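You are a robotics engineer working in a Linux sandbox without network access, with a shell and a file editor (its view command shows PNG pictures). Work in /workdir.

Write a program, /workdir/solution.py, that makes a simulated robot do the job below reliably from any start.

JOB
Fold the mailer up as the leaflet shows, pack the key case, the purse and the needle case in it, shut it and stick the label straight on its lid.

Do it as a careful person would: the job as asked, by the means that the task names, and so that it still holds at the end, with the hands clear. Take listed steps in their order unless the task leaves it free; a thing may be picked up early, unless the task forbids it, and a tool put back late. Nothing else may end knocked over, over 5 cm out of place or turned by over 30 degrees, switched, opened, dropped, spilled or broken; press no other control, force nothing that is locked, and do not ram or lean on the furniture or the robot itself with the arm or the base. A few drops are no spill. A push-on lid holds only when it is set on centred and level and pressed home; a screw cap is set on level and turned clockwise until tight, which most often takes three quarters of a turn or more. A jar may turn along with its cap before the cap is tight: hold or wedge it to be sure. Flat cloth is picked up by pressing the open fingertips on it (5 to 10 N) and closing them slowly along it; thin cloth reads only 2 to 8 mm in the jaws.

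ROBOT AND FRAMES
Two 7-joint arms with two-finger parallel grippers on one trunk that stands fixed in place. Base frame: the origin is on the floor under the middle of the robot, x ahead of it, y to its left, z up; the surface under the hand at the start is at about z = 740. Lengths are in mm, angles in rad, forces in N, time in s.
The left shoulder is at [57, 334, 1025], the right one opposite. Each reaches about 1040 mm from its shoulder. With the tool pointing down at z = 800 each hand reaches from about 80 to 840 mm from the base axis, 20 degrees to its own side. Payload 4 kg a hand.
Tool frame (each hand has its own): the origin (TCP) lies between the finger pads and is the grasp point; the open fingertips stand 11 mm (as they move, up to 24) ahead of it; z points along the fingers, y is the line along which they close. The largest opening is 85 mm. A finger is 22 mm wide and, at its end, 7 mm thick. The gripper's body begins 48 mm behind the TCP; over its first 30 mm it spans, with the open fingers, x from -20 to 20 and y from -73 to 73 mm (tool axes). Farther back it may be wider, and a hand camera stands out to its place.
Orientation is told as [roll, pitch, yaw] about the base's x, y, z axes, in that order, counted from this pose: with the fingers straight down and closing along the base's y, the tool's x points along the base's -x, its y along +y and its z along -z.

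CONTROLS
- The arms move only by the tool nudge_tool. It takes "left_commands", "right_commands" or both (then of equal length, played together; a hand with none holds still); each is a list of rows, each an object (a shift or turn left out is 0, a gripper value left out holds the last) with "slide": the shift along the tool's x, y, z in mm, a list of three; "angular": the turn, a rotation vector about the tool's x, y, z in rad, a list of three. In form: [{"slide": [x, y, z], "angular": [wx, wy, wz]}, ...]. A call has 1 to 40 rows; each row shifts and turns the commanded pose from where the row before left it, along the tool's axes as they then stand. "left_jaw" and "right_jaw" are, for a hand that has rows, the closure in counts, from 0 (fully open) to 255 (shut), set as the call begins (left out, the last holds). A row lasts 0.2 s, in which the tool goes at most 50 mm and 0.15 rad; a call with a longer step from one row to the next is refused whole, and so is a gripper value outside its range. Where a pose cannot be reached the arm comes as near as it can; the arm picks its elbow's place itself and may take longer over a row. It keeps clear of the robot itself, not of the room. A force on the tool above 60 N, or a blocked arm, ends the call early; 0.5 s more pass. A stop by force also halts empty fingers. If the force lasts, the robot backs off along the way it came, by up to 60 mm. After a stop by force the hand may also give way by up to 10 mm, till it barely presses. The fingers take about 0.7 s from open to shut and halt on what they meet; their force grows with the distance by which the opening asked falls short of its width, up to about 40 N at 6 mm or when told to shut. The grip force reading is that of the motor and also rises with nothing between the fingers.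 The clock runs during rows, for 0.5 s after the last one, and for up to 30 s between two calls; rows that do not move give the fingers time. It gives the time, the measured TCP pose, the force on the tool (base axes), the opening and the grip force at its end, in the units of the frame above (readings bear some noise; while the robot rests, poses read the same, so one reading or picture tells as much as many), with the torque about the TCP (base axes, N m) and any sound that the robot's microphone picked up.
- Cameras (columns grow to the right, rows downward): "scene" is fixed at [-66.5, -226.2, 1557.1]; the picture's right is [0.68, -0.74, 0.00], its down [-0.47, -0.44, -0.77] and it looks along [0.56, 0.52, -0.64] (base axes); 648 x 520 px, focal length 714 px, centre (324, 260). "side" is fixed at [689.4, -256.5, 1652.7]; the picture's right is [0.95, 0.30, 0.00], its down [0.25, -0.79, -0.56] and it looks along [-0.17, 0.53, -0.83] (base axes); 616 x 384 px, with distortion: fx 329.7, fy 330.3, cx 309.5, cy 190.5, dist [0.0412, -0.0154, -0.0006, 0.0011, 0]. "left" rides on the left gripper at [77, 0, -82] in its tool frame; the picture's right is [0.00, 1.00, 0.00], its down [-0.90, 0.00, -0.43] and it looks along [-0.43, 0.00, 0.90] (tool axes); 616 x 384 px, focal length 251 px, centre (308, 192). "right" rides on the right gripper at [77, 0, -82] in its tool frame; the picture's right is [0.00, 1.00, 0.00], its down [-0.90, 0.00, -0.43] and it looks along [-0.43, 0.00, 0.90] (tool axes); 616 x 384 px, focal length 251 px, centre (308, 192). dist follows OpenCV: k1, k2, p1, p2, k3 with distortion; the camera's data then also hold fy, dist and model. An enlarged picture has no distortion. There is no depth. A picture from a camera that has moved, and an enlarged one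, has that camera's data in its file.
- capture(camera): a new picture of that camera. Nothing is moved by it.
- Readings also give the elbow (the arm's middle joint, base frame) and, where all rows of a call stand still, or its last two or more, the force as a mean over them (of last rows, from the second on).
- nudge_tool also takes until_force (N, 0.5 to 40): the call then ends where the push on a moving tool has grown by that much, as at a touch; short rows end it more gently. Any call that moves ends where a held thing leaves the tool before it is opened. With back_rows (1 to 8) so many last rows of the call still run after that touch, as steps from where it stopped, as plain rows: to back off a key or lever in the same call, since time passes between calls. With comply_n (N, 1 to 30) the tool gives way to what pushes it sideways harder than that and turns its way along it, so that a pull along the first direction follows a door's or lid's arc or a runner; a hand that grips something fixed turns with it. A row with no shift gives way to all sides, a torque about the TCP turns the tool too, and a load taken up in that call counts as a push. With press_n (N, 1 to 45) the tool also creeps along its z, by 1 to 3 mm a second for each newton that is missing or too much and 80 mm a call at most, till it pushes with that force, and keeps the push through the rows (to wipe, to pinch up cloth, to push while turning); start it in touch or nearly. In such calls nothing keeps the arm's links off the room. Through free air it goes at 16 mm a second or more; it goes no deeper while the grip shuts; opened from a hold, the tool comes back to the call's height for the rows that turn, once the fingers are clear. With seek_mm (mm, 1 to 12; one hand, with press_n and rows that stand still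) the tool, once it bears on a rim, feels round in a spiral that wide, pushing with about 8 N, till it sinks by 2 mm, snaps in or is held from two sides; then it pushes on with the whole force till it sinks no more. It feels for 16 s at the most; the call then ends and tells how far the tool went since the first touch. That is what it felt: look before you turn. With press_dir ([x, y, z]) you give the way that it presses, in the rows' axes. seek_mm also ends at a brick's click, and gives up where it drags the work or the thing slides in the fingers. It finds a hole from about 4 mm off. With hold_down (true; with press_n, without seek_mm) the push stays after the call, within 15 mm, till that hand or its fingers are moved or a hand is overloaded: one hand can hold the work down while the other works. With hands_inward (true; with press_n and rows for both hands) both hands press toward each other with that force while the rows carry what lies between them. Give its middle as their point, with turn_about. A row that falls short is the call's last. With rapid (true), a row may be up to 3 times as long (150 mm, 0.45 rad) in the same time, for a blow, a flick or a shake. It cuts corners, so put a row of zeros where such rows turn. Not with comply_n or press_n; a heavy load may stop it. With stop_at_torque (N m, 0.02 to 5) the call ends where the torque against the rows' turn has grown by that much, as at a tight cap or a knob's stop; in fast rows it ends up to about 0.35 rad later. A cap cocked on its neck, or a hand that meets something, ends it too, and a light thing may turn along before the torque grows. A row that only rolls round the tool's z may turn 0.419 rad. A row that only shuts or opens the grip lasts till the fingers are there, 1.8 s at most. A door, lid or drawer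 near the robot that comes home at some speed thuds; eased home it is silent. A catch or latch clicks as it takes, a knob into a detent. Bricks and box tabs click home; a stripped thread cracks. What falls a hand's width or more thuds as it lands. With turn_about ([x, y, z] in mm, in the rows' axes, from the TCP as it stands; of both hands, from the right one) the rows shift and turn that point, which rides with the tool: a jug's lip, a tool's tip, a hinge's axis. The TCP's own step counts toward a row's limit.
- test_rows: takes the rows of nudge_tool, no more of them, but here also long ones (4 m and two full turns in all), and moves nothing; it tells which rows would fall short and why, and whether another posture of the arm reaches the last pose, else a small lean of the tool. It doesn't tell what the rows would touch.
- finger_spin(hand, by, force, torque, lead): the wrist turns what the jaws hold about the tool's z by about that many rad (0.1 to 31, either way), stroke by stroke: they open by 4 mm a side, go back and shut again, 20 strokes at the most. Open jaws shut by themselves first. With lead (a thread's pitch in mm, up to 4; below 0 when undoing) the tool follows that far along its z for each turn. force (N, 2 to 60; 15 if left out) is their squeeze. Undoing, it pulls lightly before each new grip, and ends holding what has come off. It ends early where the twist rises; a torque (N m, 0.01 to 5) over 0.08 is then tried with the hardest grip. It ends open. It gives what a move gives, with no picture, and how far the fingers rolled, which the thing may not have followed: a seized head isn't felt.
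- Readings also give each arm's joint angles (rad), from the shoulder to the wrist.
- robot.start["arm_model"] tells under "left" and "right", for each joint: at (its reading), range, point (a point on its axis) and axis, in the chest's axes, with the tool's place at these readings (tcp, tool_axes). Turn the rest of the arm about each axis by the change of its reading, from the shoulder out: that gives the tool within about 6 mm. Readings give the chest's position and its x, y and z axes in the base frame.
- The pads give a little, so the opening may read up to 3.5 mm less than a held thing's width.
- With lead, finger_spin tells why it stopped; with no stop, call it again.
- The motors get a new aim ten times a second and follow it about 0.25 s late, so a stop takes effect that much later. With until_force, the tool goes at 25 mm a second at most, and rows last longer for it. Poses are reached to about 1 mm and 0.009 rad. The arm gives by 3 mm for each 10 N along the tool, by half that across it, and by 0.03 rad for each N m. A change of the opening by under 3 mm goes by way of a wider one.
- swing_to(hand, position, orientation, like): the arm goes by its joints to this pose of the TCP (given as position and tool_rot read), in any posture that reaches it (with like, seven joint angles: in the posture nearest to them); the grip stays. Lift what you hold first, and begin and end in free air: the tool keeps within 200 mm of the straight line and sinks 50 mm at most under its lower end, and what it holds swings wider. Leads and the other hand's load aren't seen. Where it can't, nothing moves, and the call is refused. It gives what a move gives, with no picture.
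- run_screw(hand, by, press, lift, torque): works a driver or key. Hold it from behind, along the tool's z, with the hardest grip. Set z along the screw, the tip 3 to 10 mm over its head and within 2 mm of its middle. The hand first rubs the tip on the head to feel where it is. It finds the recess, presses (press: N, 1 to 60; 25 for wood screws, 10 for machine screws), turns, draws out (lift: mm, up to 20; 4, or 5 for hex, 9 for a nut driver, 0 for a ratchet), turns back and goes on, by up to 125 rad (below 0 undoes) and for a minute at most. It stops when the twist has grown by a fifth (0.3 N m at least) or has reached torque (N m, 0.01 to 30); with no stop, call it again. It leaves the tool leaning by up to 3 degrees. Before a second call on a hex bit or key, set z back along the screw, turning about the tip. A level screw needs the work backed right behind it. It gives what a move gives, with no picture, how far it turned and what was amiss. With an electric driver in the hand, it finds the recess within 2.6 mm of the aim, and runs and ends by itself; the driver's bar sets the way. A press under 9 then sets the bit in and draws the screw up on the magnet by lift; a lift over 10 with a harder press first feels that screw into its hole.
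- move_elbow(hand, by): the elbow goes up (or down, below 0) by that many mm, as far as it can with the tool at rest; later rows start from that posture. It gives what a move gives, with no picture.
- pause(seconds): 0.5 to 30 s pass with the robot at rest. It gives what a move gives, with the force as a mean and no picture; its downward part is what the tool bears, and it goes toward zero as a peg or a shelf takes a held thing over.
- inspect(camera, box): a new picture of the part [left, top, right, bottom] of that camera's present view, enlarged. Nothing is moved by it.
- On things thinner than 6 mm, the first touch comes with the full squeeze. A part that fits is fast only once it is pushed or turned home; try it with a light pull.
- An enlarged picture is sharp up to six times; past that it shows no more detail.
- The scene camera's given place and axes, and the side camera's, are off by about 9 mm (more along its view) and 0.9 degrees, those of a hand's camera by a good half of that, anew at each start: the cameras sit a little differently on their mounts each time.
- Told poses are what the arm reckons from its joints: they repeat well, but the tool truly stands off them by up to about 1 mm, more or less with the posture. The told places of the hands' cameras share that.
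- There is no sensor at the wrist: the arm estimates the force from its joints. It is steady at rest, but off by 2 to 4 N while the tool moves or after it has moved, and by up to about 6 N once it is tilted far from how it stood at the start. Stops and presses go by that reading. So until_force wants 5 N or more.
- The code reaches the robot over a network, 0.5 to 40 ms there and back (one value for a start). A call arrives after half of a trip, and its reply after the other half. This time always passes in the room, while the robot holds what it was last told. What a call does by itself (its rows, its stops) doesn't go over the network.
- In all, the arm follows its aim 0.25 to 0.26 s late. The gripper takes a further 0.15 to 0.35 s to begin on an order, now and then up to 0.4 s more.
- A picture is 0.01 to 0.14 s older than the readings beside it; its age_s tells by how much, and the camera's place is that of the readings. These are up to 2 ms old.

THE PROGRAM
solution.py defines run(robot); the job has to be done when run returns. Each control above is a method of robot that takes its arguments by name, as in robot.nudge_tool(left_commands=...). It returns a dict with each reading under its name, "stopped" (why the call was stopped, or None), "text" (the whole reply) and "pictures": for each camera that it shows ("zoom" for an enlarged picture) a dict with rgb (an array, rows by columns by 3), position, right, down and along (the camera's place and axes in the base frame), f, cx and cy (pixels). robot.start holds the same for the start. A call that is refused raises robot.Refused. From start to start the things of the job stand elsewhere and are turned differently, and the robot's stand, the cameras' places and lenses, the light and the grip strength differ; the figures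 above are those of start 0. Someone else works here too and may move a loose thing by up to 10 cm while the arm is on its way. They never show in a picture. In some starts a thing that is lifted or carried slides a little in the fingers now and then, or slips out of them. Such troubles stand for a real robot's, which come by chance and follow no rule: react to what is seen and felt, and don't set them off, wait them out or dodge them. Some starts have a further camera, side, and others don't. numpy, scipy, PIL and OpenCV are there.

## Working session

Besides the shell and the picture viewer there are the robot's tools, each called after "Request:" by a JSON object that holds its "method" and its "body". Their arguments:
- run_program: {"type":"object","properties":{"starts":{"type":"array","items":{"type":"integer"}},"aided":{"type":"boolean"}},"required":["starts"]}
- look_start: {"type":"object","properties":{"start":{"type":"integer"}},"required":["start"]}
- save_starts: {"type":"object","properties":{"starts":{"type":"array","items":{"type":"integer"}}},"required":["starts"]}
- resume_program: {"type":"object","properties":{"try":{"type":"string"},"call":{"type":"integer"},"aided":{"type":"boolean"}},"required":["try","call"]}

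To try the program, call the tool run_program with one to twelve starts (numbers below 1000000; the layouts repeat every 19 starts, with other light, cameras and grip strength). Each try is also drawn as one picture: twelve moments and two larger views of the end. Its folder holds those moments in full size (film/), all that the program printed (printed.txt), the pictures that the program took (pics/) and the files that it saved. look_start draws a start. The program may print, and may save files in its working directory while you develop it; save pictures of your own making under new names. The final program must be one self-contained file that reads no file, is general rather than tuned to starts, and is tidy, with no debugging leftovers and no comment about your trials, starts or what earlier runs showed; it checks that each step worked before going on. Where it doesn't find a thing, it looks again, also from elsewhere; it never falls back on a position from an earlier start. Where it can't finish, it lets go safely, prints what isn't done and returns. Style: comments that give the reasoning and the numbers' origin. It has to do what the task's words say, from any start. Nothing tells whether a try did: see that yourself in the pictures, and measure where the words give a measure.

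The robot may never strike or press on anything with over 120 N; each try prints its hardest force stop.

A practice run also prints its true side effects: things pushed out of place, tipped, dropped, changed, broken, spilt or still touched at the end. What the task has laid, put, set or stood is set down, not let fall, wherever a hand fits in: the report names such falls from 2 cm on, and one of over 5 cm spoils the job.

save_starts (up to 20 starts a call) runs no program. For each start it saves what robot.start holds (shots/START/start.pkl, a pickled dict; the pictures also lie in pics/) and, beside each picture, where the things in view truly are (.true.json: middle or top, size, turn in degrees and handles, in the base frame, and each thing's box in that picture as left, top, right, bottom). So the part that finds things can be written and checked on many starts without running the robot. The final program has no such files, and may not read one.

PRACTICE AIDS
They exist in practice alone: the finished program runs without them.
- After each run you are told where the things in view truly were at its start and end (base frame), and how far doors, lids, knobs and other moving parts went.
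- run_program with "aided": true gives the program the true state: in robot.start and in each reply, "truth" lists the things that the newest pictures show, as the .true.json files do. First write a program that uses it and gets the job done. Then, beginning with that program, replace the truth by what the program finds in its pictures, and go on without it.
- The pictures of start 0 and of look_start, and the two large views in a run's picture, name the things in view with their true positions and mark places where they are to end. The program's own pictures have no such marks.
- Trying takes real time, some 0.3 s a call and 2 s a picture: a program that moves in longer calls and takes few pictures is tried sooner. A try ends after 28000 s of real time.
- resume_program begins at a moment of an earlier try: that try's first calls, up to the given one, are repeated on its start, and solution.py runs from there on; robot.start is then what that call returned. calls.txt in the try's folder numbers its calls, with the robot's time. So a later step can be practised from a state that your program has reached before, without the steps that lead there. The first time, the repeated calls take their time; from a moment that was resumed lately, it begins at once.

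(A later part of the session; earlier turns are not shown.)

```bash
cd /workdir; sed -n 1,470p src/f_job.py
```

```text
# ------------------------------------------------------------------------------------------------ the job

# Pairs of poses 350 to 370 mm over the table. The cameras are pitched by 25 degrees, so the first pair looks
# ahead and the second straight down; the spare ones look from the sides, behind what hid a thing.
SURVEY = [{'left': (400, 600, 1110, 0, 0, 180), 'right': (400, 30, 1110, 0, 0, 180)},
          {'left': (560, 520, 1110, -25, 0, 0), 'right': (560, -20, 1110, -25, 0, 0)}]
SURVEY_SPARE = [{'left': (540, 560, 1090, 0, 0, 90), 'right': (480, -60, 1090, 0, 0, 90)},
                {'left': (450, 660, 1090, 0, 0, 0), 'right': (480, -100, 1090, 0, 0, -80)}]
# In the mailer's frame: on the bottom between the raised walls, leaning and facing away from the other hand.
HOLD_IN = {'left': (-42, -5, 3, -15, 0, 180), 'right': (42, -5, 3, 15, 0, 0)}
CAMERA_FRONT = {'left': 258.0, 'right': 270.0}   # spins with the camera to the front, as far as the last joints go
LID_VIEW = (-150, -30, 240, -20, 0, 180)         # the left camera sees lid, flap and left wing from the side
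IN_FINGERS = 1.2                                 # shut jaws read 0.3 mm on nothing and 2.7 on the board
FAST = 240                                       # mm a second; a row of 0.2 s may be 50 mm long


class Job:
    """The steps of the job. `go`, `both` and `hold` take poses in the mailer's frame, `arms` in the robot's."""

    def __init__(self, robot):
        self.arms = Arms(robot)
        self.cameras = {hand: Camera() for hand in HANDS}
        self.mailer = self.label = self.room = self.packing = self.shutting = None
        self.items = {}
        self.holder = None    # the hand that pins the mailer down, its opening and its force
        self.carried = None   # the item in the left hand

    # -------------------------------------------------------------------------------- moving and looking

    def go(self, hand, path, opening=None, **options):
        self.both({hand: path}, jaws=None if opening is None else {hand: opening}, **options)

    def both(self, paths, **options):
        arms, holding = self.arms, self.holder and self.holder[0]
        was = holding and arms.pose(holding)
        stopped = arms.move({hand: list(map(self.mailer.out, path)) for hand, path in paths.items()}, **options)
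        ahead = arms.ahead
        if stopped and f'({holding} hand)' in stopped:
            # An overload ends the holding hand's push: it takes hold again and the other one goes on.
            self.pin(*self.holder)
            stopped = arms.move(ahead, **options)
        elif stopped and 'short by' in stopped:
            # An elbow may be in the way.
            for hand in HANDS:
                if hand != holding:
                    arms.set_elbow(hand)
            stopped = arms.move(ahead, **options)
        if stopped:
            raise Failed(f'a move was stopped ({stopped})')
        if holding:   # if the holding hand gives way, the mailer goes with it
            self.mailer.centre[:2] += (arms.pose(holding) - was)[:2]

    def where(self, hand):
        return self.mailer.into(self.arms.pose(hand))

    def view(self, hand):
        self.arms.set_elbow(hand)
        self.arms.wait(0.5)   # a picture is older than its camera's told place, so the arm has to be at rest
        picture = self.arms.note(self.arms.robot.capture(camera=hand))['pictures'][hand]
        return View(picture, self.cameras[hand], self.arms.width(hand))

    def views(self, hand):
        return [self.view(one) for one in (HANDS if hand == 'both' else [hand])]

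    def look(self, hand, place=2.0, **creases):
        """Finds the mailer anew. If the pictures don't bear the fit out, a hand looks again from higher up."""
        mover = 'left' if hand == 'both' else hand
        here = self.where(mover)
        for attempt in attempts('the mailer was lost from sight'):
            if attempt:
                self.go(mover, [raised(here, 50 * attempt)])
            views, fit = self.views(hand), self.mailer.changed()
            fit_shifted(fit, views, {'place': place, **creases})
            if quality(fit, views) > -0.15:
                break
        if attempt:
            self.go(mover, [here])
        self.mailer.become(fit)

    def measure(self, hand, name, low, high, place=0.5, **creases):
        """How far a crease is folded, from low to high."""
        return fit_crease(self.mailer, self.views(hand), name, low, high, {'place': place, **creases})

    def pin(self, hand, opening, newtons):
        self.arms.aim[hand] = self.arms.pose(hand)
        self.arms.press(hand, newtons, hold_down=True, jaws={hand: opening})
        self.holder = hand, opening, newtons

    def hold(self, hand, pose, opening=0, newtons=32, over=130):
        """Pins the mailer down. With a friction of 0.4 on the table, 32 N match the 13 N that prise a panel up."""
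        self.go(hand, [raised(vec(*pose), over), raised(vec(*pose), 5)], opening)
        self.pin(hand, opening, newtons)

    def let_go(self, way_out=None):
        """The holding hand leans away from the other one, so it leaves along its own axis."""
        hand, self.holder = self.holder[0], None
        self.arms.aim[hand] = self.arms.pose(hand)
        clear = raised(self.where(hand), 25)   # the arm's give under the push takes up most of this
        self.go(hand, [clear], speed=60, wait=1)
        self.go(hand, way_out or [at_least(backed(clear, 50), 135)])

    def park(self, hand, spin=None):
        """Takes a hand out to its own side, where it is free to turn."""
        here = self.mailer.into(self.arms.aim[hand])
        aside = vec(SIDE[hand] * 240, -10, 170, SIDE[hand] * 10, 0)
        self.go(hand, [at_least(here, 130), np.r_[aside, here[5]]], speed=FAST)
        self.arms.unflip(hand)
        self.go(hand, [np.r_[aside, here[5] if spin is None else spin]], speed=FAST)
        self.arms.set_elbow(hand)

    # -------------------------------------------------------------------------------- finding things, making room

    def survey(self):
        """Finds everything from above, and from the blank's outline how the cameras sit on the hands."""
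        for attempt in attempts('not everything was found on the table'):
            if attempt != 1:   # the second attempt adds the spare views, the third begins afresh
                views = []
            for poses in SURVEY_SPARE if attempt == 1 else SURVEY:
                self.arms.go({hand: [pose] for hand, pose in poses.items()}, speed=FAST, jaws=dict(left=0, right=0))
                views += self.views('both')
            self.mailer = find_blank(views)
            if self.mailer is None:
                continue
            fit_mailer(self.mailer, views, {'place': 20}, list(self.cameras.values()))
            self.items = {name: find_item(name, views) for name in ITEMS}
            self.label = find_label(views)
            if self.label and all(self.items.values()):
                break
        self.room = Room(*obstacles(views, self.mailer, self.items, self.label), self.label)

    def make_room(self):
        """Drags the blank to where both arms reach all of it, and first moves items that lie in the way."""
        m, room = self.mailer, self.room
        goal, self.packing = room.folding_place(self.items), room.packing_place()
        self.shutting = room.shutting_place(self.packing.yaw)
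        for attempt in attempts('the blank could not be brought to a clear place', 12):
            self.find_blank_again()
            # Near enough is 5 mm and 2.5 degrees, widening to what the plan's margin of 15 mm bears.
            arrived = apart(m.centre, goal.centre) < 5 + attempt / 2 and abs(wrap(m.yaw - goal.yaw)) < 2.5 + attempt / 6
            path = [] if arrived else [m] + room.drag_path(m, goal, self.items)
            swept = swept_field(*((place, FLAT) for place in path), (goal, LOW), (self.packing, LEFT_WALL))
            in_way = [name for name, item in self.items.items() if gap(swept, item, filling(item_outline(name))) < 10]
            if in_way:
                self.move_item(in_way[0], swept)
            elif arrived:
                break
            else:
                self.drag(path)
        self.calibrate()

    def find_blank_again(self):
        """Looks straight down on the blank, or else back at it from farther out; the right hand keeps aside."""
        m = self.mailer
        for lean, beyond in ((-25, 90), (0, 150)):
            self.arms.go({'left': [(min(m.centre[0] + beyond, 620), m.centre[1], TABLE + 270, lean, 0, 0)],
                          'right': [(450, -60, TABLE + 270, 0, 0, 0)]}, speed=FAST, jaws={'left': 0})
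            found = find_blank(self.views('left'))
            if found:
                return m.become(found)
        raise Failed('the blank was lost from sight')

    def drag(self, path):
        """Steers the blank along the path, which begins at its place, as far as one pair of corners serves."""
        m, arms = self.mailer, self.arms
        costs = np.array([self.room.cage_costs(place) for place in path])
        costs = np.maximum(costs[:-1], costs[1:])
        served = np.cumprod(costs <= costs.min(1, keepdims=True) + 1, axis=0).sum(0)
        cage, path = CAGES[served.argmax()], path[:served.max() + 1]
        before, last = path[-2:]
        spin = -90 * round((m.yaw + last.yaw) / 180)   # the cameras point about forward
        # Play and the arms' give swallow the last 3 mm; at the fingers a degree is 3 mm too.
        shift, angle = last.centre - before.centre, last.yaw - before.yaw
        more = 3 / max(3, np.linalg.norm(shift) + 3 * abs(angle))
        beyond = Place(*(last.centre + more * shift)[:2], last.yaw + more * angle)

        def at(places, play, z):
            return {hand: [place.out(in_corner(cage[hand], spin, play, z)) for place in places] for hand in HANDS}
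        arms.go(at([m], 10, 100), speed=FAST, jaws=dict(left=0, right=0))
        arms.go(at([m], 10, 12))
        # The tips rest on the table with about 3 N; held clear of it they would ride up on the 3 mm board.
        arms.go(at([m], 10, -1.5), speed=30, loaded=True)
        arms.go(at(path + [beyond], 1.2, -1.5), speed=70, loaded=True)
        arms.go(at([last], 8, 2), speed=40, loaded=True)
        arms.go(at([last], 8, 100))
        m.centre, m.yaw = last.centre.copy(), last.yaw

    def calibrate(self):
        """Close views from two sides tell a camera's shift from its tilt, which views from high above can't."""
        views = []
        for spin in (0, 180):
            self.both({hand: [(SIDE[hand] * 125, 0, 95, 0, 0, spin)] for hand in HANDS},
                      jaws=dict(left=OPEN, right=OPEN))
            views += self.views('both')
        fit_mailer(self.mailer, views, {'place': 5}, list(self.cameras.values()))

    # -------------------------------------------------------------------------------- the items

    def search(self, name):
        """Looks for an item from high above: first where it was last, then over the rest of the left arm's reach."""
        x, y, _ = self.items[name].centre
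        for x, y in ((np.clip(x, 450, 640), np.clip(y, 300, 640)), (480, 620), (640, 560), (520, 330)):
            self.arms.go({'left': [at_least(self.arms.aim['left'], TABLE + 130), (x, y, TABLE + 300, -25, 0, 0)]},
                         jaws={'left': OPEN})
            found = find_item(name, self.views('left'), GRID[GRID[:, 0, 1] > 0])
            if found:
                self.items[name] = found
                return
        raise Failed(f'the {name} was not found')

    def pull_clear(self, name):
        """The open hand needs 80 mm from the box and its wing. An item that lies nearer is dragged off by its top.

        Gives whether that was needed.
        """
        m, arms = self.mailer, self.arms
        place = m.local(self.items[name].centre)[:2]
        if not m.angles['left outer'] or apart(place, np.clip(place, (-130, -65), (100, 65))) > 80:
            return False
        hold = (-15, 0, 180) if place[0] < -100 else (0, 15 * np.sign(place[1]), 90)   # leaning away from the box
        top = np.r_[place, ITEMS[name][2], hold]
        self.go('left', [(-230, -10, 150, *hold), raised(top, 110)], 0)
        arms.move({'left': [m.out(raised(top, -2))]}, speed=25, until_force=8)
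        arms.press('left', 10, path=[arms.aim['left'], m.out((-250, *self.where('left')[1:]))], speed=50, wait=0)
        self.go('left', [raised(self.where('left'), 110)])
        self.search(name)
        return True

    def pick(self, name, leans):
        """Takes an item with the left hand at the first of the leans that is in reach; gives that lean, or None."""
        arms, width = self.arms, ITEMS[name][1]
        for _ in attempts(f'the {name} could not be picked up', 7):
            was = self.items[name]
            if self.pull_clear(name):
                continue
            rise = 60 if apart(arms.aim['left'], was.centre) < 120 else 110   # a longer way passes over the feeder
            lean, grip = next(((lean, grip) for lean in leans for grip in grips(was, lean)
                               if arms.reaches('left', [raised(grip, rise), grip])), (None, None))
            if lean is None:
                return None
            # The last look is from just above it, since someone may have moved it while the arm was on its way.
            arms.go({'left': [raised(grip, rise), raised(grip, 60)]}, jaws={'left': OPEN})
            item = find_item(name, self.views('left'), grid_round(was.centre, 130, FINE))
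            if item is None:
                self.search(name)
                continue
            self.items[name] = item
            if apart(item.centre, was.centre) > 15 or abs(wrap(item.yaw - was.yaw, 180)) > 15:
                continue
            grip = astride(item.centre, grip[5] + wrap(item.yaw - grip[5], 180), lean)
            arms.go({'left': [raised(grip, 25)]}, jaws={'left': width + 20}, wait=1)
            landed_on_it = arms.move({'left': [grip]}, speed=25, until_force=10)
            if not landed_on_it:
                arms.go({'left': [grip]}, jaws={'left': width - 8}, wait=4)   # 6 mm short gives the full squeeze
                self.carried = name
                arms.go({'left': [raised(grip, 30)]}, speed=80)
                if self.still_holding():
                    return lean
            arms.go({'left': [raised(arms.aim['left'], 40)]}, speed=80, jaws={'left': width + 20})

    def still_holding(self):
        # The pads give by up to 3.5 mm; with nothing between them the jaws go on to 8 mm under the width.
        if self.carried and abs(self.arms.width('left') - ITEMS[self.carried][1]) > 5:
            self.carried = None
        return self.carried is not None

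    def set_down(self, pose):
        """Lowers the item until it bears on something, at most to `pose`, and opens no wider than fits in the box."""
        arms, width = self.arms, ITEMS[self.carried][1]
        arms.move({'left': [pose]}, speed=20, until_force=6)
        arms.go({'left': [arms.pose('left')]}, jaws={'left': width + 14}, wait=3)
        self.carried = None

    def move_item(self, name, swept):
        """Lays an item down clear of the sweeps, turned as it will lie in the box."""
        arms, spot = self.arms, self.room.spot_for(name, self.items, swept)
        for _ in attempts(f'the {name} could not be moved out of the way'):
            lean = self.pick(name, (LEAN, 0, -LEAN))
            if lean is None:
                raise Failed(f'the {name} is out of reach')
            there = astride(spot.centre, 90, lean)
            # The hand turns while upright: leaning, it would circle round the forearm's line and flip the wrist.
            upright = [raised(astride(pose, pose[5], 0), 50) for pose in (arms.aim['left'], there)]
            arms.go({'left': upright + [raised(there, 40)]}, speed=150)
            if self.still_holding():
                break
            self.search(name)
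        arms.go({'left': [raised(there, 10)]}, speed=80)
        self.set_down(raised(there, -4))
        arms.go({'left': [raised(there, 60), raised(astride(there, 90, 0), 130)]})
        arms.unflip('left')
        self.items[name] = spot

    def pack(self, name, level):
        """Lays an item in the middle of the box, on what is there so high; the open hand fits in nowhere else."""
        hold = leaning(0, LEAN)
        for _ in attempts(f'the {name} could not be packed', 5):
            if self.pick(name, (LEAN,)) is None:
                self.move_item(name, swept_field((self.mailer, LEFT_WALL)))
                continue
            # It stays low till it is beside the box, so that it doesn't fall far if it slips.
            self.go('left', [raised(self.where('left'), 20), (-230, -20, 60, *hold), (-170, -10, 120, *hold)])
            if self.still_holding():
                self.lower_into_box(name, level, hold)
            self.go('left', [(0, -10, 130, *hold)], OPEN, wait=2)
            views = self.views('left')
            self.go('left', [(-190, -10, 140, *hold)])
            if self.lies_in_box(name, level, views):
                return
            self.search(name)

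    def lower_into_box(self, name, level, hold):
        m, over = self.mailer, vec(0, -6, 120, *hold)
        self.go('left', [over], speed=150)
        # It is the item, not the hand, that has to come down in the middle, should it have slid or the box moved.
        views = self.views('left')
        held = find_item(name, views, grid_round(m.centre, 90, FINE), over[2] - 2)
        slid = np.clip(m.local(held.centre)[1] - over[1], -15, 15) if held else 0
        fit_shifted(m, views, {'place': 2, 'back': 2})
        if self.still_holding():
            # The leaning hand keeps to the back as it sinks, to clear the 70 mm high front wall.
            at_rim = (0, 2 - slid, 72, *hold)
            self.go('left', [over, at_rim, (0, 6 - slid, level + 22, *hold)], speed=120)
            self.set_down(m.out((0, 6 - slid, 2, *hold)))
            self.go('left', [at_rim, over], speed=150)

    def lies_in_box(self, name, level, views):
        """Whether a third of the item shows, with its middle inside the walls."""
        m = self.mailer
        fit_shifted(m, views, {'place': 2, 'back': 2})
        grid = grid_round(m.centre, 90, FINE)
        colour = item_map(name, views, grid, level)
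        if colour.sum() * FINE ** 2 < 0.3 * np.prod(ITEMS[name][:2]):
            return False
        middle = np.average(grid.reshape(-1, 2), axis=0, weights=colour.ravel())
        return (np.abs(m.local(vec(*middle, 0))[:2]) < (75, 50)).all()

    def pack_all(self):
        """The three make a stack of 51 mm, which the 66 mm deep box takes."""
        self.park('left')
        self.go('left', [(-60, -20, 190, *leaning(0, 20))], OPEN)
        self.look('left', back=3, lid=2)
        self.go('left', [(-190, -10, 140, *leaning(0, LEAN))])
        level = CARD + 2
        for name, (_, _, height) in ITEMS.items():
            self.pack(name, level)
            level += height

    # -------------------------------------------------------------------------------- the walls

    def prise(self, hand, name, edge, inward, radius, hold, height=38):
        """Lifts a flat panel by friction: the pads' side presses on its cut edge and rises round its crease.

        No finger gets under 3 mm board on a table. At a friction of 0.6, 13 N against the edge lift with 8,
        and a crease resists with 2. Lifted by 38 mm, the panel stays up far enough for a fingertip.
        """
        m, arms = self.mailer, self.arms
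        edge, inward = vec(*edge, 0), vec(*inward, 0)

        def at(z, bite):
            arc = radius - np.sqrt(radius ** 2 - z ** 2)
            return touching(edge + (arc + bite) * inward + vec(0, 0, z - 1), inward, hold, pads_only=True)
        for attempt in attempts(f'the {name} panel would not lift', 4):
            self.go(hand, [raised(at(0, -7), 15), raised(at(0, -7), 4), at(0, -7)], speed=60, wait=2, loaded=True)
            idle = arms.force(hand)
            bite = 7.0 + attempt   # the arm gives about 1 mm to the newton sideways
            self.go(hand, [at(0, bite)], speed=30, wait=2, loaded=True)
            for rise in (np.arange(1, 13), np.arange(14, height + 1, 2)):   # slowly at first, or the edge slips
                push = (idle - arms.force(hand)) @ m.way(inward)
                bite += np.clip((13 - push) * 0.6, -1, 4)
                self.go(hand, [at(z, bite) for z in rise], speed=30, loaded=True)
            self.go(hand, [at(height, -5), raised(at(0, -12), height + 15)], speed=60)
            if self.measure(hand, name, 0, 40, place=1.5) > 6:
                return

    def front_wall(self):
        """The left hand prises the wall up beside its thumb notch and pushes it over; the right pins the bottom."""
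        hold, u, ears = (0, 0, 90), -25, ('left front ear', 'right front ear')

        def push(fold):
            """Till the wall is upright the fingers follow its edge, which would jam sliding up them; then its face."""
            if fold > 90:
                return touching(*on_panel({'front': fold}, 'front', u, -END_CREASE - 57), hold)
            edge, _ = on_panel({'front': fold}, 'front', u, FRONT_EDGE + 0.2)
            return touching(vec(u, edge[1] + 3, max(2, edge[2] - 20 + fold / 12)), (0, 1, 0), hold)
        self.go('left', [(u - 60, -120, 200, *hold)], 0)
        self.hold('right', (0, 28, 7, 40, 0, 90))
        self.go('left', [(u, -130, 130, *hold)])
        self.look('left', place=4)
        for attempt in attempts('the front wall would not stay up'):
            if self.mailer.angles['front'] < 45:
                self.prise('left', 'front', (u, FRONT_EDGE), (0, 1), 69, hold)
            top = 146 + 4 * attempt   # leaves 0.65 * (146 - 12) = 87
            self.go('left', [shifted(push(10), 0, -14, 0)])
            self.go('left', [push(fold) for fold in (*range(10, top - 3, 6), top)], speed=50, loaded=True)
            self.arms.wait(8)
            self.go('left', [push(fold) for fold in (120, 100, 85, 70, 60)], speed=100)
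            self.go('left', [raised(self.where('left'), 100)])
            self.mailer.angles.update(dict.fromkeys(ears, -13))   # so far over, the ears meet the strips and bend back
            if self.measure('left', 'front', 0, 110, **dict.fromkeys(ears, 6)) > 78:
                break
            self.go('left', [(u, -150, 100, *hold)])
        self.let_go()

    def catch_flap(self):
        """While the right hand pins the lid, the left one prises the flap up, hooks it upright and pinches it."""
        arms, length, hold = self.arms, 62, (0, -5, 90)   # leaning, to reach so far

        def prise():
            self.prise('left', 'flap', (0, FLAP_EDGE), (0, -1), length, hold)

        def hooked(fold, lead):
            """The rear finger of the open hand behind the flap, 14 mm below its edge and so far ahead of it."""
            v = FLAP_CREASE + length * cosd(fold) + CARD / 2 * sind(fold) - lead - OPEN / 2
            return vec(0, v, max(6, length * sind(fold) - 14) - 11, 0, 0, 180)
        self.go('right', [(130, 60, 135, 25, -28, 90)])
        self.go('left', [(-40, -60, 130, 0, 0, 90), (-30, 200, 110, 0, 0, 90), (0, 290, 100, *hold)], 0)
        self.hold('right', (0, LID_CREASE + 24.8, 7, 25, -28, 90), over=30)
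        self.look('left', place=4)
        self.go('left', [(0, 325, 30, *hold)])
        prise()
        for _ in attempts('the flap was not caught'):
            self.go('left', [(0, 290, 70, 0, 0, 90), (0, 275, 70, 0, 0, 180)], OPEN)
            arms.set_elbow('left')
            self.go('left', [raised(hooked(12, -8), 30), hooked(12, -8), hooked(12, 4)], speed=50, loaded=True)
            self.go('left', [hooked(fold, 4) for fold in range(12, 66, 5)], speed=25, loaded=True)
            self.go('left', [(0, 250, 38, 0, 0, 180)], 0, speed=45, wait=4, loaded=True)
            if arms.width('left') > IN_FINGERS:
                break
            self.go('left', [(0, 275, 90, 0, 0, 180), (0, 290, 90, *hold)])
            if self.measure('left', 'flap', 0, 70, place=2) < 10:
                self.go('left', [(0, 325, 30, *hold)], 0)
                prise()
        self.let_go()

    def raise_lid(self):
        """Pulls the back wall up by the flap, with the lid taut: a push on the lid would bend its crease instead."""
        def pull(fold):
            taut = 189   # from the back wall's crease to the flap's, and 1 mm of pull; the pinch is 38 above that
            return vec(0, END_CREASE + taut * cosd(fold), 38 + taut * sind(fold), 0, -max(0, fold - 90) / 2, 180)
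        self.catch_flap()
        self.park('right', 270)
        self.hold('right', (50, -20, 7, 45, -12, 270))
        # At 116 degrees the lid is about to meet the holding hand; that leaves the wall at about 55.
        self.go('left', [pull(fold) for fold in (*range(0, 101, 10), 108, 116)], speed=80, loaded=True)
        self.arms.wait(6)
        self.go('left', [pull(fold) for fold in (108, 100, 90, 80, 72)], speed=120, loaded=True)
        self.go('left', [pull(72)], OPEN, wait=3)
        self.go('left', [raised(pull(72), 40), (30, 255, 245, 0, -12, 90)])
        self.let_go()
        self.mailer.angles.update(lid=2, flap=10)
        if self.measure('left', 'back', 0, 90, place=2, lid=3, flap=5) < 40:
            raise Failed('the back wall did not come up')

    def back_wall(self):
        """The left hand dives behind the raised lid and pushes the wall over, just below the lid's crease."""
        u = 30

        def push(fold):
            hold = (0, np.interp(fold, (80, 135), (28, 6)), 90)   # leaning back, so that the hand clears the lid
            return touching(*on_panel({'back': fold}, 'back', u, END_CREASE + 55), hold)
        self.raise_lid()
        # The lid will come down over the whole bottom, so the open right hand pins the right strip.
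        self.park('right', 180)
        self.hold('right', (205, 10, -8, 25, 0, 180), OPEN)
        for attempt in attempts('the back wall would not stay up'):
            top = 153 + 3 * attempt   # more than the front wall, since the lid's weight pulls it back
            self.go('left', [(u, 275, 230, 0, -8, 90), (u, 275, 160, 0, -3, 90), (u, 275, 40, 0, 0, 90),
                             (u, 230, 35, 0, 12, 90), (u, 200, 35, 0, 20, 90)], 0)
```

```bash
cd /workdir; cat src/b_model.py src/d_poses.py
```

```text
# ------------------------------------------------------------------------------------------------ the things

def rectangle(u0, u1, v0, v1):
    return [(u0, v0), (u1, v0), (u1, v1), (u0, v1)]


def both_sides(points):
    return points + [(-u, v) for u, v in points[::-1]]


# The sizes below are measured on the things themselves; where they lie is always taken from pictures.
# Length, width and height of what is to be packed, the longest first, since they are stacked.
ITEMS = {'key case': (95, 48, 17), 'purse': (76, 52, 18), 'needle case': (70, 40, 16)}
# The 92 mm label lies on top of its feeder and juts out by 23 mm. Outlines count from the label's middle.
LABEL, LABEL_HEIGHT = rectangle(-46, 46, -46, 46), 75.0
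FEEDER, FEEDER_ROOM = rectangle(-60, 60, -23, 96), rectangle(-80, 80, -60, 116)


def item_outline(name, margin=0):
    u, v = vec(*ITEMS[name][:2]) / 2 + margin
    return rectangle(-u, u, -v, v)


# The flat blank: u runs to the right and v toward the lid, from the middle of the bottom.
# For each panel: the panel it hangs on, a point of its crease, the way it points, and its outline.
CARD = 3.0   # the board's thickness; its creases lie at half of that
PANELS = {
    'bottom': (None, None, None, both_sides([(98.2, -61.4), (98.2, 61.4)])),
    'front': ('bottom', (0, -61.4), (0, -1), both_sides(
        [(0.1, -119.5), (7.8, -122.7), (11, -130.5), (95, -130.5), (95, -61.4)])),
    'back': ('bottom', (0, 61.4), (0, 1), both_sides([(95, 61.4), (95, 130.2)])),
    'lid': ('back', (0, 130.2), (0, 1), both_sides([(87, 130.2), (87, 249.6)])),
    'flap': ('lid', (0, 249.6), (0, 1), both_sides(
        [(82.5, 249.6), (82.5, 289), (79.5, 300), (71.5, 308.5), (60, 311.5)])),
}
# These come in pairs and are given for the right side. Outer wall, top and inner wall make up a side's "strip".
EAR = [(95, 65), (148.5, 65), (152.5, 69), (152.5, 113.5), (127.5, 127), (95, 128.3)]
SIDE_PANELS = {
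    'outer': ('bottom', 98.2, [(98.2, -63.5), (167.3, -63.5), (167.3, 63.5), (98.2, 63.5)]),
    'top': ('outer', 167.3, [(167.3, -59.5), (174.1, -59.5), (174.1, 59.5), (167.3, 59.5)]),
    'inner': ('top', 174.1, [(174.1, -59.5), (242, -56.5), (242, -44), (245, -44), (245, -22), (242, -22),
                             (242, 22), (245, 22), (245, 44), (242, 44), (242, 56.5), (174.1, 59.5)]),
    'front ear': ('front', 95, [(u, -v) for u, v in EAR[::-1]]),
    'back ear': ('back', 95, EAR),
    'wing': ('lid', 87, [(87, 132), (103, 136), (125, 151), (140, 167), (149, 184), (149, 224), (87, 246)]),
}
PANELS.update({
    f'{side} {name}': (parent if parent in PANELS else f'{side} {parent}', (s * crease, 0), (s, 0),
                       [(s * u, v) for u, v in outline][::s])
    for side, s in SIDE.items() for name, (parent, crease, outline) in SIDE_PANELS.items()})
BLANK = [panel[3] for panel in PANELS.values()]

# The lines of that drawing by which the hands are placed.
SIDE_CREASE, EAR_CREASE, WING_CREASE = (SIDE_PANELS[name][1] for name in ('outer', 'back ear', 'wing'))
END_CREASE, LID_CREASE, FLAP_CREASE = (PANELS[name][1][1] for name in ('back', 'lid', 'flap'))
FRONT_EDGE, FLAP_EDGE, STRIP_EDGE = -130.5, 311.5, 242.0
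END = {'front': -1, 'back': 1}


def panel_frames(angles):
    """For each panel, the turn and shift that take its flat outline to its folded place."""
    frames = {'bottom': (np.eye(3), vec(0, 0, CARD / 2))}
    for name, (parent, point, way, _) in PANELS.items():
        if parent:
            fold = turn(np.radians(angles.get(name, 0.0)) * vec(way[1], -way[0], 0))
            axes, shift = frames[parent]
            point = vec(*point, 0)
            frames[name] = axes @ fold, shift + axes @ (point - fold @ point)
    return frames


def along_outline(outline, spacing):
    """Points along an anticlockwise outline, and the outward direction at each."""
    corners = np.array([(u, v, 0) for u, v in outline], float)
    points, outward = [], []
    for a, b in zip(corners, np.roll(corners, -1, 0)):
        count = int(round(np.linalg.norm(b - a) / spacing))
        points += [a + (b - a) * (i + 0.5) / count for i in range(count)]
        outward += [np.cross(unit(b - a), [0, 0, 1])] * count
    return np.array(points), np.array(outward)


def flat_map():
    """The number of the panel at each mm of the flat blank, -1 beside it; the middle is at 320, 320."""
    numbers = np.full((640, 640), -1, np.int16)
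    for k, outline in enumerate(BLANK):
        cv2.fillPoly(numbers, [np.int32((np.array(outline) + 320) * 16)], k, shift=4)
    return numbers


FLAT_MAP = flat_map()
RIMS = [along_outline(outline, 6) for outline in BLANK]
RIM_PANEL = np.concatenate([np.full(len(points), k) for k, (points, _) in enumerate(RIMS)])
RIM_POINTS, RIM_OUTWARD = (np.vstack(part) for part in zip(*RIMS))


class Mailer(Place):
    """Where the mailer is believed to lie and how far each crease is folded."""

    def __init__(self, x, y, yaw):
        super().__init__(x, y, yaw)
        self.angles = {name: 0.0 for name in PANELS if name != 'bottom'}

    def changed(self, x=0, y=0, yaw=0, **angles):
        """A copy that is shifted and turned by so much, and has these creases set."""
        other = Mailer(self.centre[0] + x, self.centre[1] + y, self.yaw + yaw)
        other.angles = {**self.angles, **angles}
        return other

    def become(self, other):
        self.centre, self.yaw, self.angles = other.centre, other.yaw, other.angles

    def tilt(self):
        """How far the lid leans from upright toward the front; 90 is shut."""
        return self.angles['back'] + self.angles['lid'] - 90

    def frames(self):
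        axes, shifts = (np.array(part) for part in zip(*panel_frames(self.angles).values()))
        return turn_z(self.yaw) @ axes, self.point(shifts)

    def rim(self):
        """Points along the panels' edges and creases, in the robot's frame."""
        axes, shifts = self.frames()
        return np.einsum('nij,nj->ni', axes[RIM_PANEL], RIM_POINTS) + shifts[RIM_PANEL]

    def first_met(self, eye, points):
        """The number of the first panel on the sight line through each point, -1 for none."""
        nearest, met = np.full(len(points), np.inf), np.full(len(points), -1)
        for k, (axes, shift) in enumerate(zip(*self.frames())):
            origin, rays = (eye - shift) @ axes, (points - eye) @ axes
            reach = -origin[2] / np.where(rays[:, 2] == 0, 1e-9, rays[:, 2])
            u, v = np.clip(origin[:2] + reach[:, None] * rays[:, :2] + 320.5, 0, 639).astype(int).T
            hit = (reach > 0) & (reach < nearest) & (FLAT_MAP[v, u] == k)
            nearest[hit], met[hit] = reach[hit], k
        return met

    def seen_edges(self, eye):
        """The rim points that show as edges from `eye`.

        Gives their numbers, the shift from the middle of the board to its outline, the direction across each
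        edge, and whether more card lies behind it. Left out are hidden edges, those that are seen nearly end on,
        and those before card that lies within 20 degrees of their own panel and so is shaded alike.
        """
        axes, points = self.frames()[0], self.rim()
        normal, outward = axes[RIM_PANEL, :, 2], np.einsum('nij,nj->ni', axes[RIM_PANEL], RIM_OUTWARD)
        across = np.cross(points - eye, np.cross(normal, outward))
        size = np.linalg.norm(across, axis=1)
        across *= (np.where(dot(across, outward) < 0, -1, 1) / size)[:, None]
        distance = np.linalg.norm(points - eye, axis=1)
        behind = self.first_met(eye, points + across * (2.5 + 0.01 * distance)[:, None])   # 2.5 mm and 2.5 pixels out
        alike = (behind >= 0) & (np.abs(dot(axes[behind, :, 2], normal)) > cosd(20))
        shown = (self.first_met(eye, points - 2 * outward) == RIM_PANEL) & ~alike & (size > 0.4 * distance)
        shift = normal * (np.sign(dot(normal, across)) * CARD / 2)[:, None]
        return np.flatnonzero(shown), shift[shown], across[shown], behind[shown] >= 0


# ------------------------------------------------------------------------------------------------ poses for folding

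# These are in the mailer's frame: x is u, y is v, and z counts from the table. `s` is -1 on the left, 1 on the right.

def on_panel(angles, name, u, v):
    """A point of a panel's outer face, and the way into the box from it."""
    axes, shift = panel_frames(angles)[name]
    return axes @ vec(u, v, -CARD / 2) + shift, axes[:, 2]


# Inside corners of the blank: between the ears and the strips, and beside the flap.
# A fingertip in each of two opposite ones holds it as in a cage, without squeezing it edge to edge.
CAGES = [{hand: (s * 152.5, -63.5), OTHER[hand]: (-s * u, v)}
         for u, v in ((152.5, 63.5), (82.5, FLAP_CREASE)) for s in (1, -1) for hand in HANDS]


def in_corner(corner, spin, play, z):
    half = np.abs(turn_z(spin)[:2, :2]) @ TIP_CORNERS[3, :2]
    return np.r_[corner + np.sign(corner) * (half + play), z, 0, 0, spin]


def round_side_crease(s, radius, angle):
    return vec(s * (SIDE_CREASE + radius * cosd(angle)), 0, CARD / 2 + radius * sind(angle))


HOOK = 70   # with this opening the upper finger passes over the strip


def hook_path(s, *steps):
    """The lower finger of a hand that leans out by 45 degrees, as a hook under a strip, at (radius, angle) each."""
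    return [finger_at(round_side_crease(s, *step), HOOK, leaning(s * 45, 0), (s, 0, 0)) for step in steps]


def roll_pose(s, curl, opening):
    """The inner finger bears on the inner wall, curled so far past upright; the outer one backs the outer wall.

    The 6.8 mm top, on the 70.6 mm high outer wall, takes half of the curl. The hand comes upright as the wall
    goes down, and the fingertips stay 33 mm over the table, where the palm is still clear of the fold.
    """
    lean = np.interp(curl, (45, 90, 120, 155), (50, 30, 15, 0))
    crease = vec(SIDE_CREASE - 6.8 * sind(curl / 2), 70.6 + 6.8 * cosd(curl / 2))
    face = crease + CARD / 2 * vec(cosd(curl), sind(curl))
    u = SIDE_CREASE + 2 - opening * cosd(lean)
    z = face[1] + (face[0] - u) * cosd(curl) / sind(curl) if curl < 160 else 0
    hold = leaning(s * lean, np.interp(lean, (30, 50), (20, 8)))
    return finger_at(vec(s * u, 0, max(z, 33)), opening, hold, (-s, 0, 0))


def lid_angles(back, tilt, **more):
    """The creases with the lid tilted so far from upright toward the front."""
    return {'back': back, 'lid': 90 - back + tilt, **more}


def wing_pose(side, back, tilt, fold):
    """Pinching a wing over its upper edge, 42 mm from its crease and about 20 deep, with the camera inward."""
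    s, name = SIDE[side], side + ' wing'
    axes, shift = panel_frames(lid_angles(back, tilt, **{name: fold}))[name]
    x, z = axes @ vec(-s, 0, 0), axes @ vec(0, -1, 0)
    tip = axes @ vec(s * (WING_CREASE + 42), LID_CREASE + 84, 0) + shift
    return pose_from(tip - TIP * z, np.stack([x, np.cross(z, x), z], 1), 90)


SPAN = 62     # the opening with which one finger bears on the flap and the other on the lid
TUCK_U = -15  # left of the thumb notch and away from the right hand


def tuck_pose(back, tilt, fold):
    """The front finger on the flap. The hand leans forward as far as keeps the rear finger just on the lid.

    As the flap sinks behind the front wall, the finger slides up from 48 to 31 mm below the crease to stay over it.
    """
    reach = np.interp(tilt + fold, (125, 162, 178), (48, 43, 31))
    point, _ = on_panel(lid_angles(back, tilt, flap=fold), 'flap', TUCK_U, FLAP_CREASE + reach)
    rise = (reach + CARD / 2 * np.tan(np.radians(fold / 2))) * sind(fold)
    lean = max(0.0, np.degrees(np.arcsin(rise / SPAN)) + tilt - 90)
    # Till the flap is level it meets the finger's outer edge, 6.5 mm from the inner one.
    point = point + vec(0, np.interp(tilt + fold, (80, 100), (6.5, 0)), 0)
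    return finger_at(point, SPAN, (0, -lean, 180), (0, -1, 0))


def lid_pose(back, tilt, reach, lean):
    """The rear finger on the lid, so far from its crease."""
    point, _ = on_panel(lid_angles(back, tilt), 'lid', TUCK_U, LID_CREASE + reach)
    return finger_at(point, SPAN, (0, -lean, 180), (0, 1, 0))


# ------------------------------------------------------------------------------------------------ poses for taking

PITCH = 20.0    # the hand comes down to the label at this angle, to pass over what stands before the feeder
BEND = -15.3    # the label bends a third of the way in from its front edge
PINCH = vec(-32.5, -33, 0.8)   # the fingertips, 13 mm in from its left and its front edge


def label_pose(roll, askew):
    """In the label's frame: the level hand, `askew` to its side, with the left front corner bent up by `roll`.

    It only peels from the corner, so the 22 mm pads keep within the left third, also when they come askew.
    """
    axes = turn_z(askew) @ turn([np.radians(-2), 0, 0]) @ np.array([[-1., 0, 0], [0, 0, 1], [0, 1, 0]]).T
    tip = PINCH - (0.3 * max(askew, 0), 0, 0)
    return swung(pose_from(tip - TIP * axes[:, 2], axes, 180), vec(0, BEND, 0.5), (-roll, 0, 0))


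LEAN = 25   # an item is taken with the hand leaning along it, so that in the box the wrist is clear of the upright lid


def astride(point, spin, lean):
    """The pose for taking an item across its width, with the hand leaning away from the camera's side."""
    return vec(*point[:2], TABLE + 2, -lean * cosd(spin), -lean * sind(spin), spin)


def grips(item, lean):
    """The two ways round for the left hand to take an item, the easier first.

    The wrist is most at ease half stretched, and the last joint can't turn the camera past the arm's own base.
    """
    x, y, _ = SHOULDER['left'] - item.centre
    outward = np.degrees(np.arctan2(y, x)) % 360 - 180

    def effort(pose):
        return (abs(stretch('left', pose) - MID_STRETCH) + 100 * strain('left', pose, raised(pose, 100))
                + 8 * max(0, abs(pose[5] - outward) - 140))
    spins = outward + wrap(item.yaw + vec(0, 180) - outward)
    return sorted((astride(item.centre, spin, lean) for spin in spins), key=effort)
```

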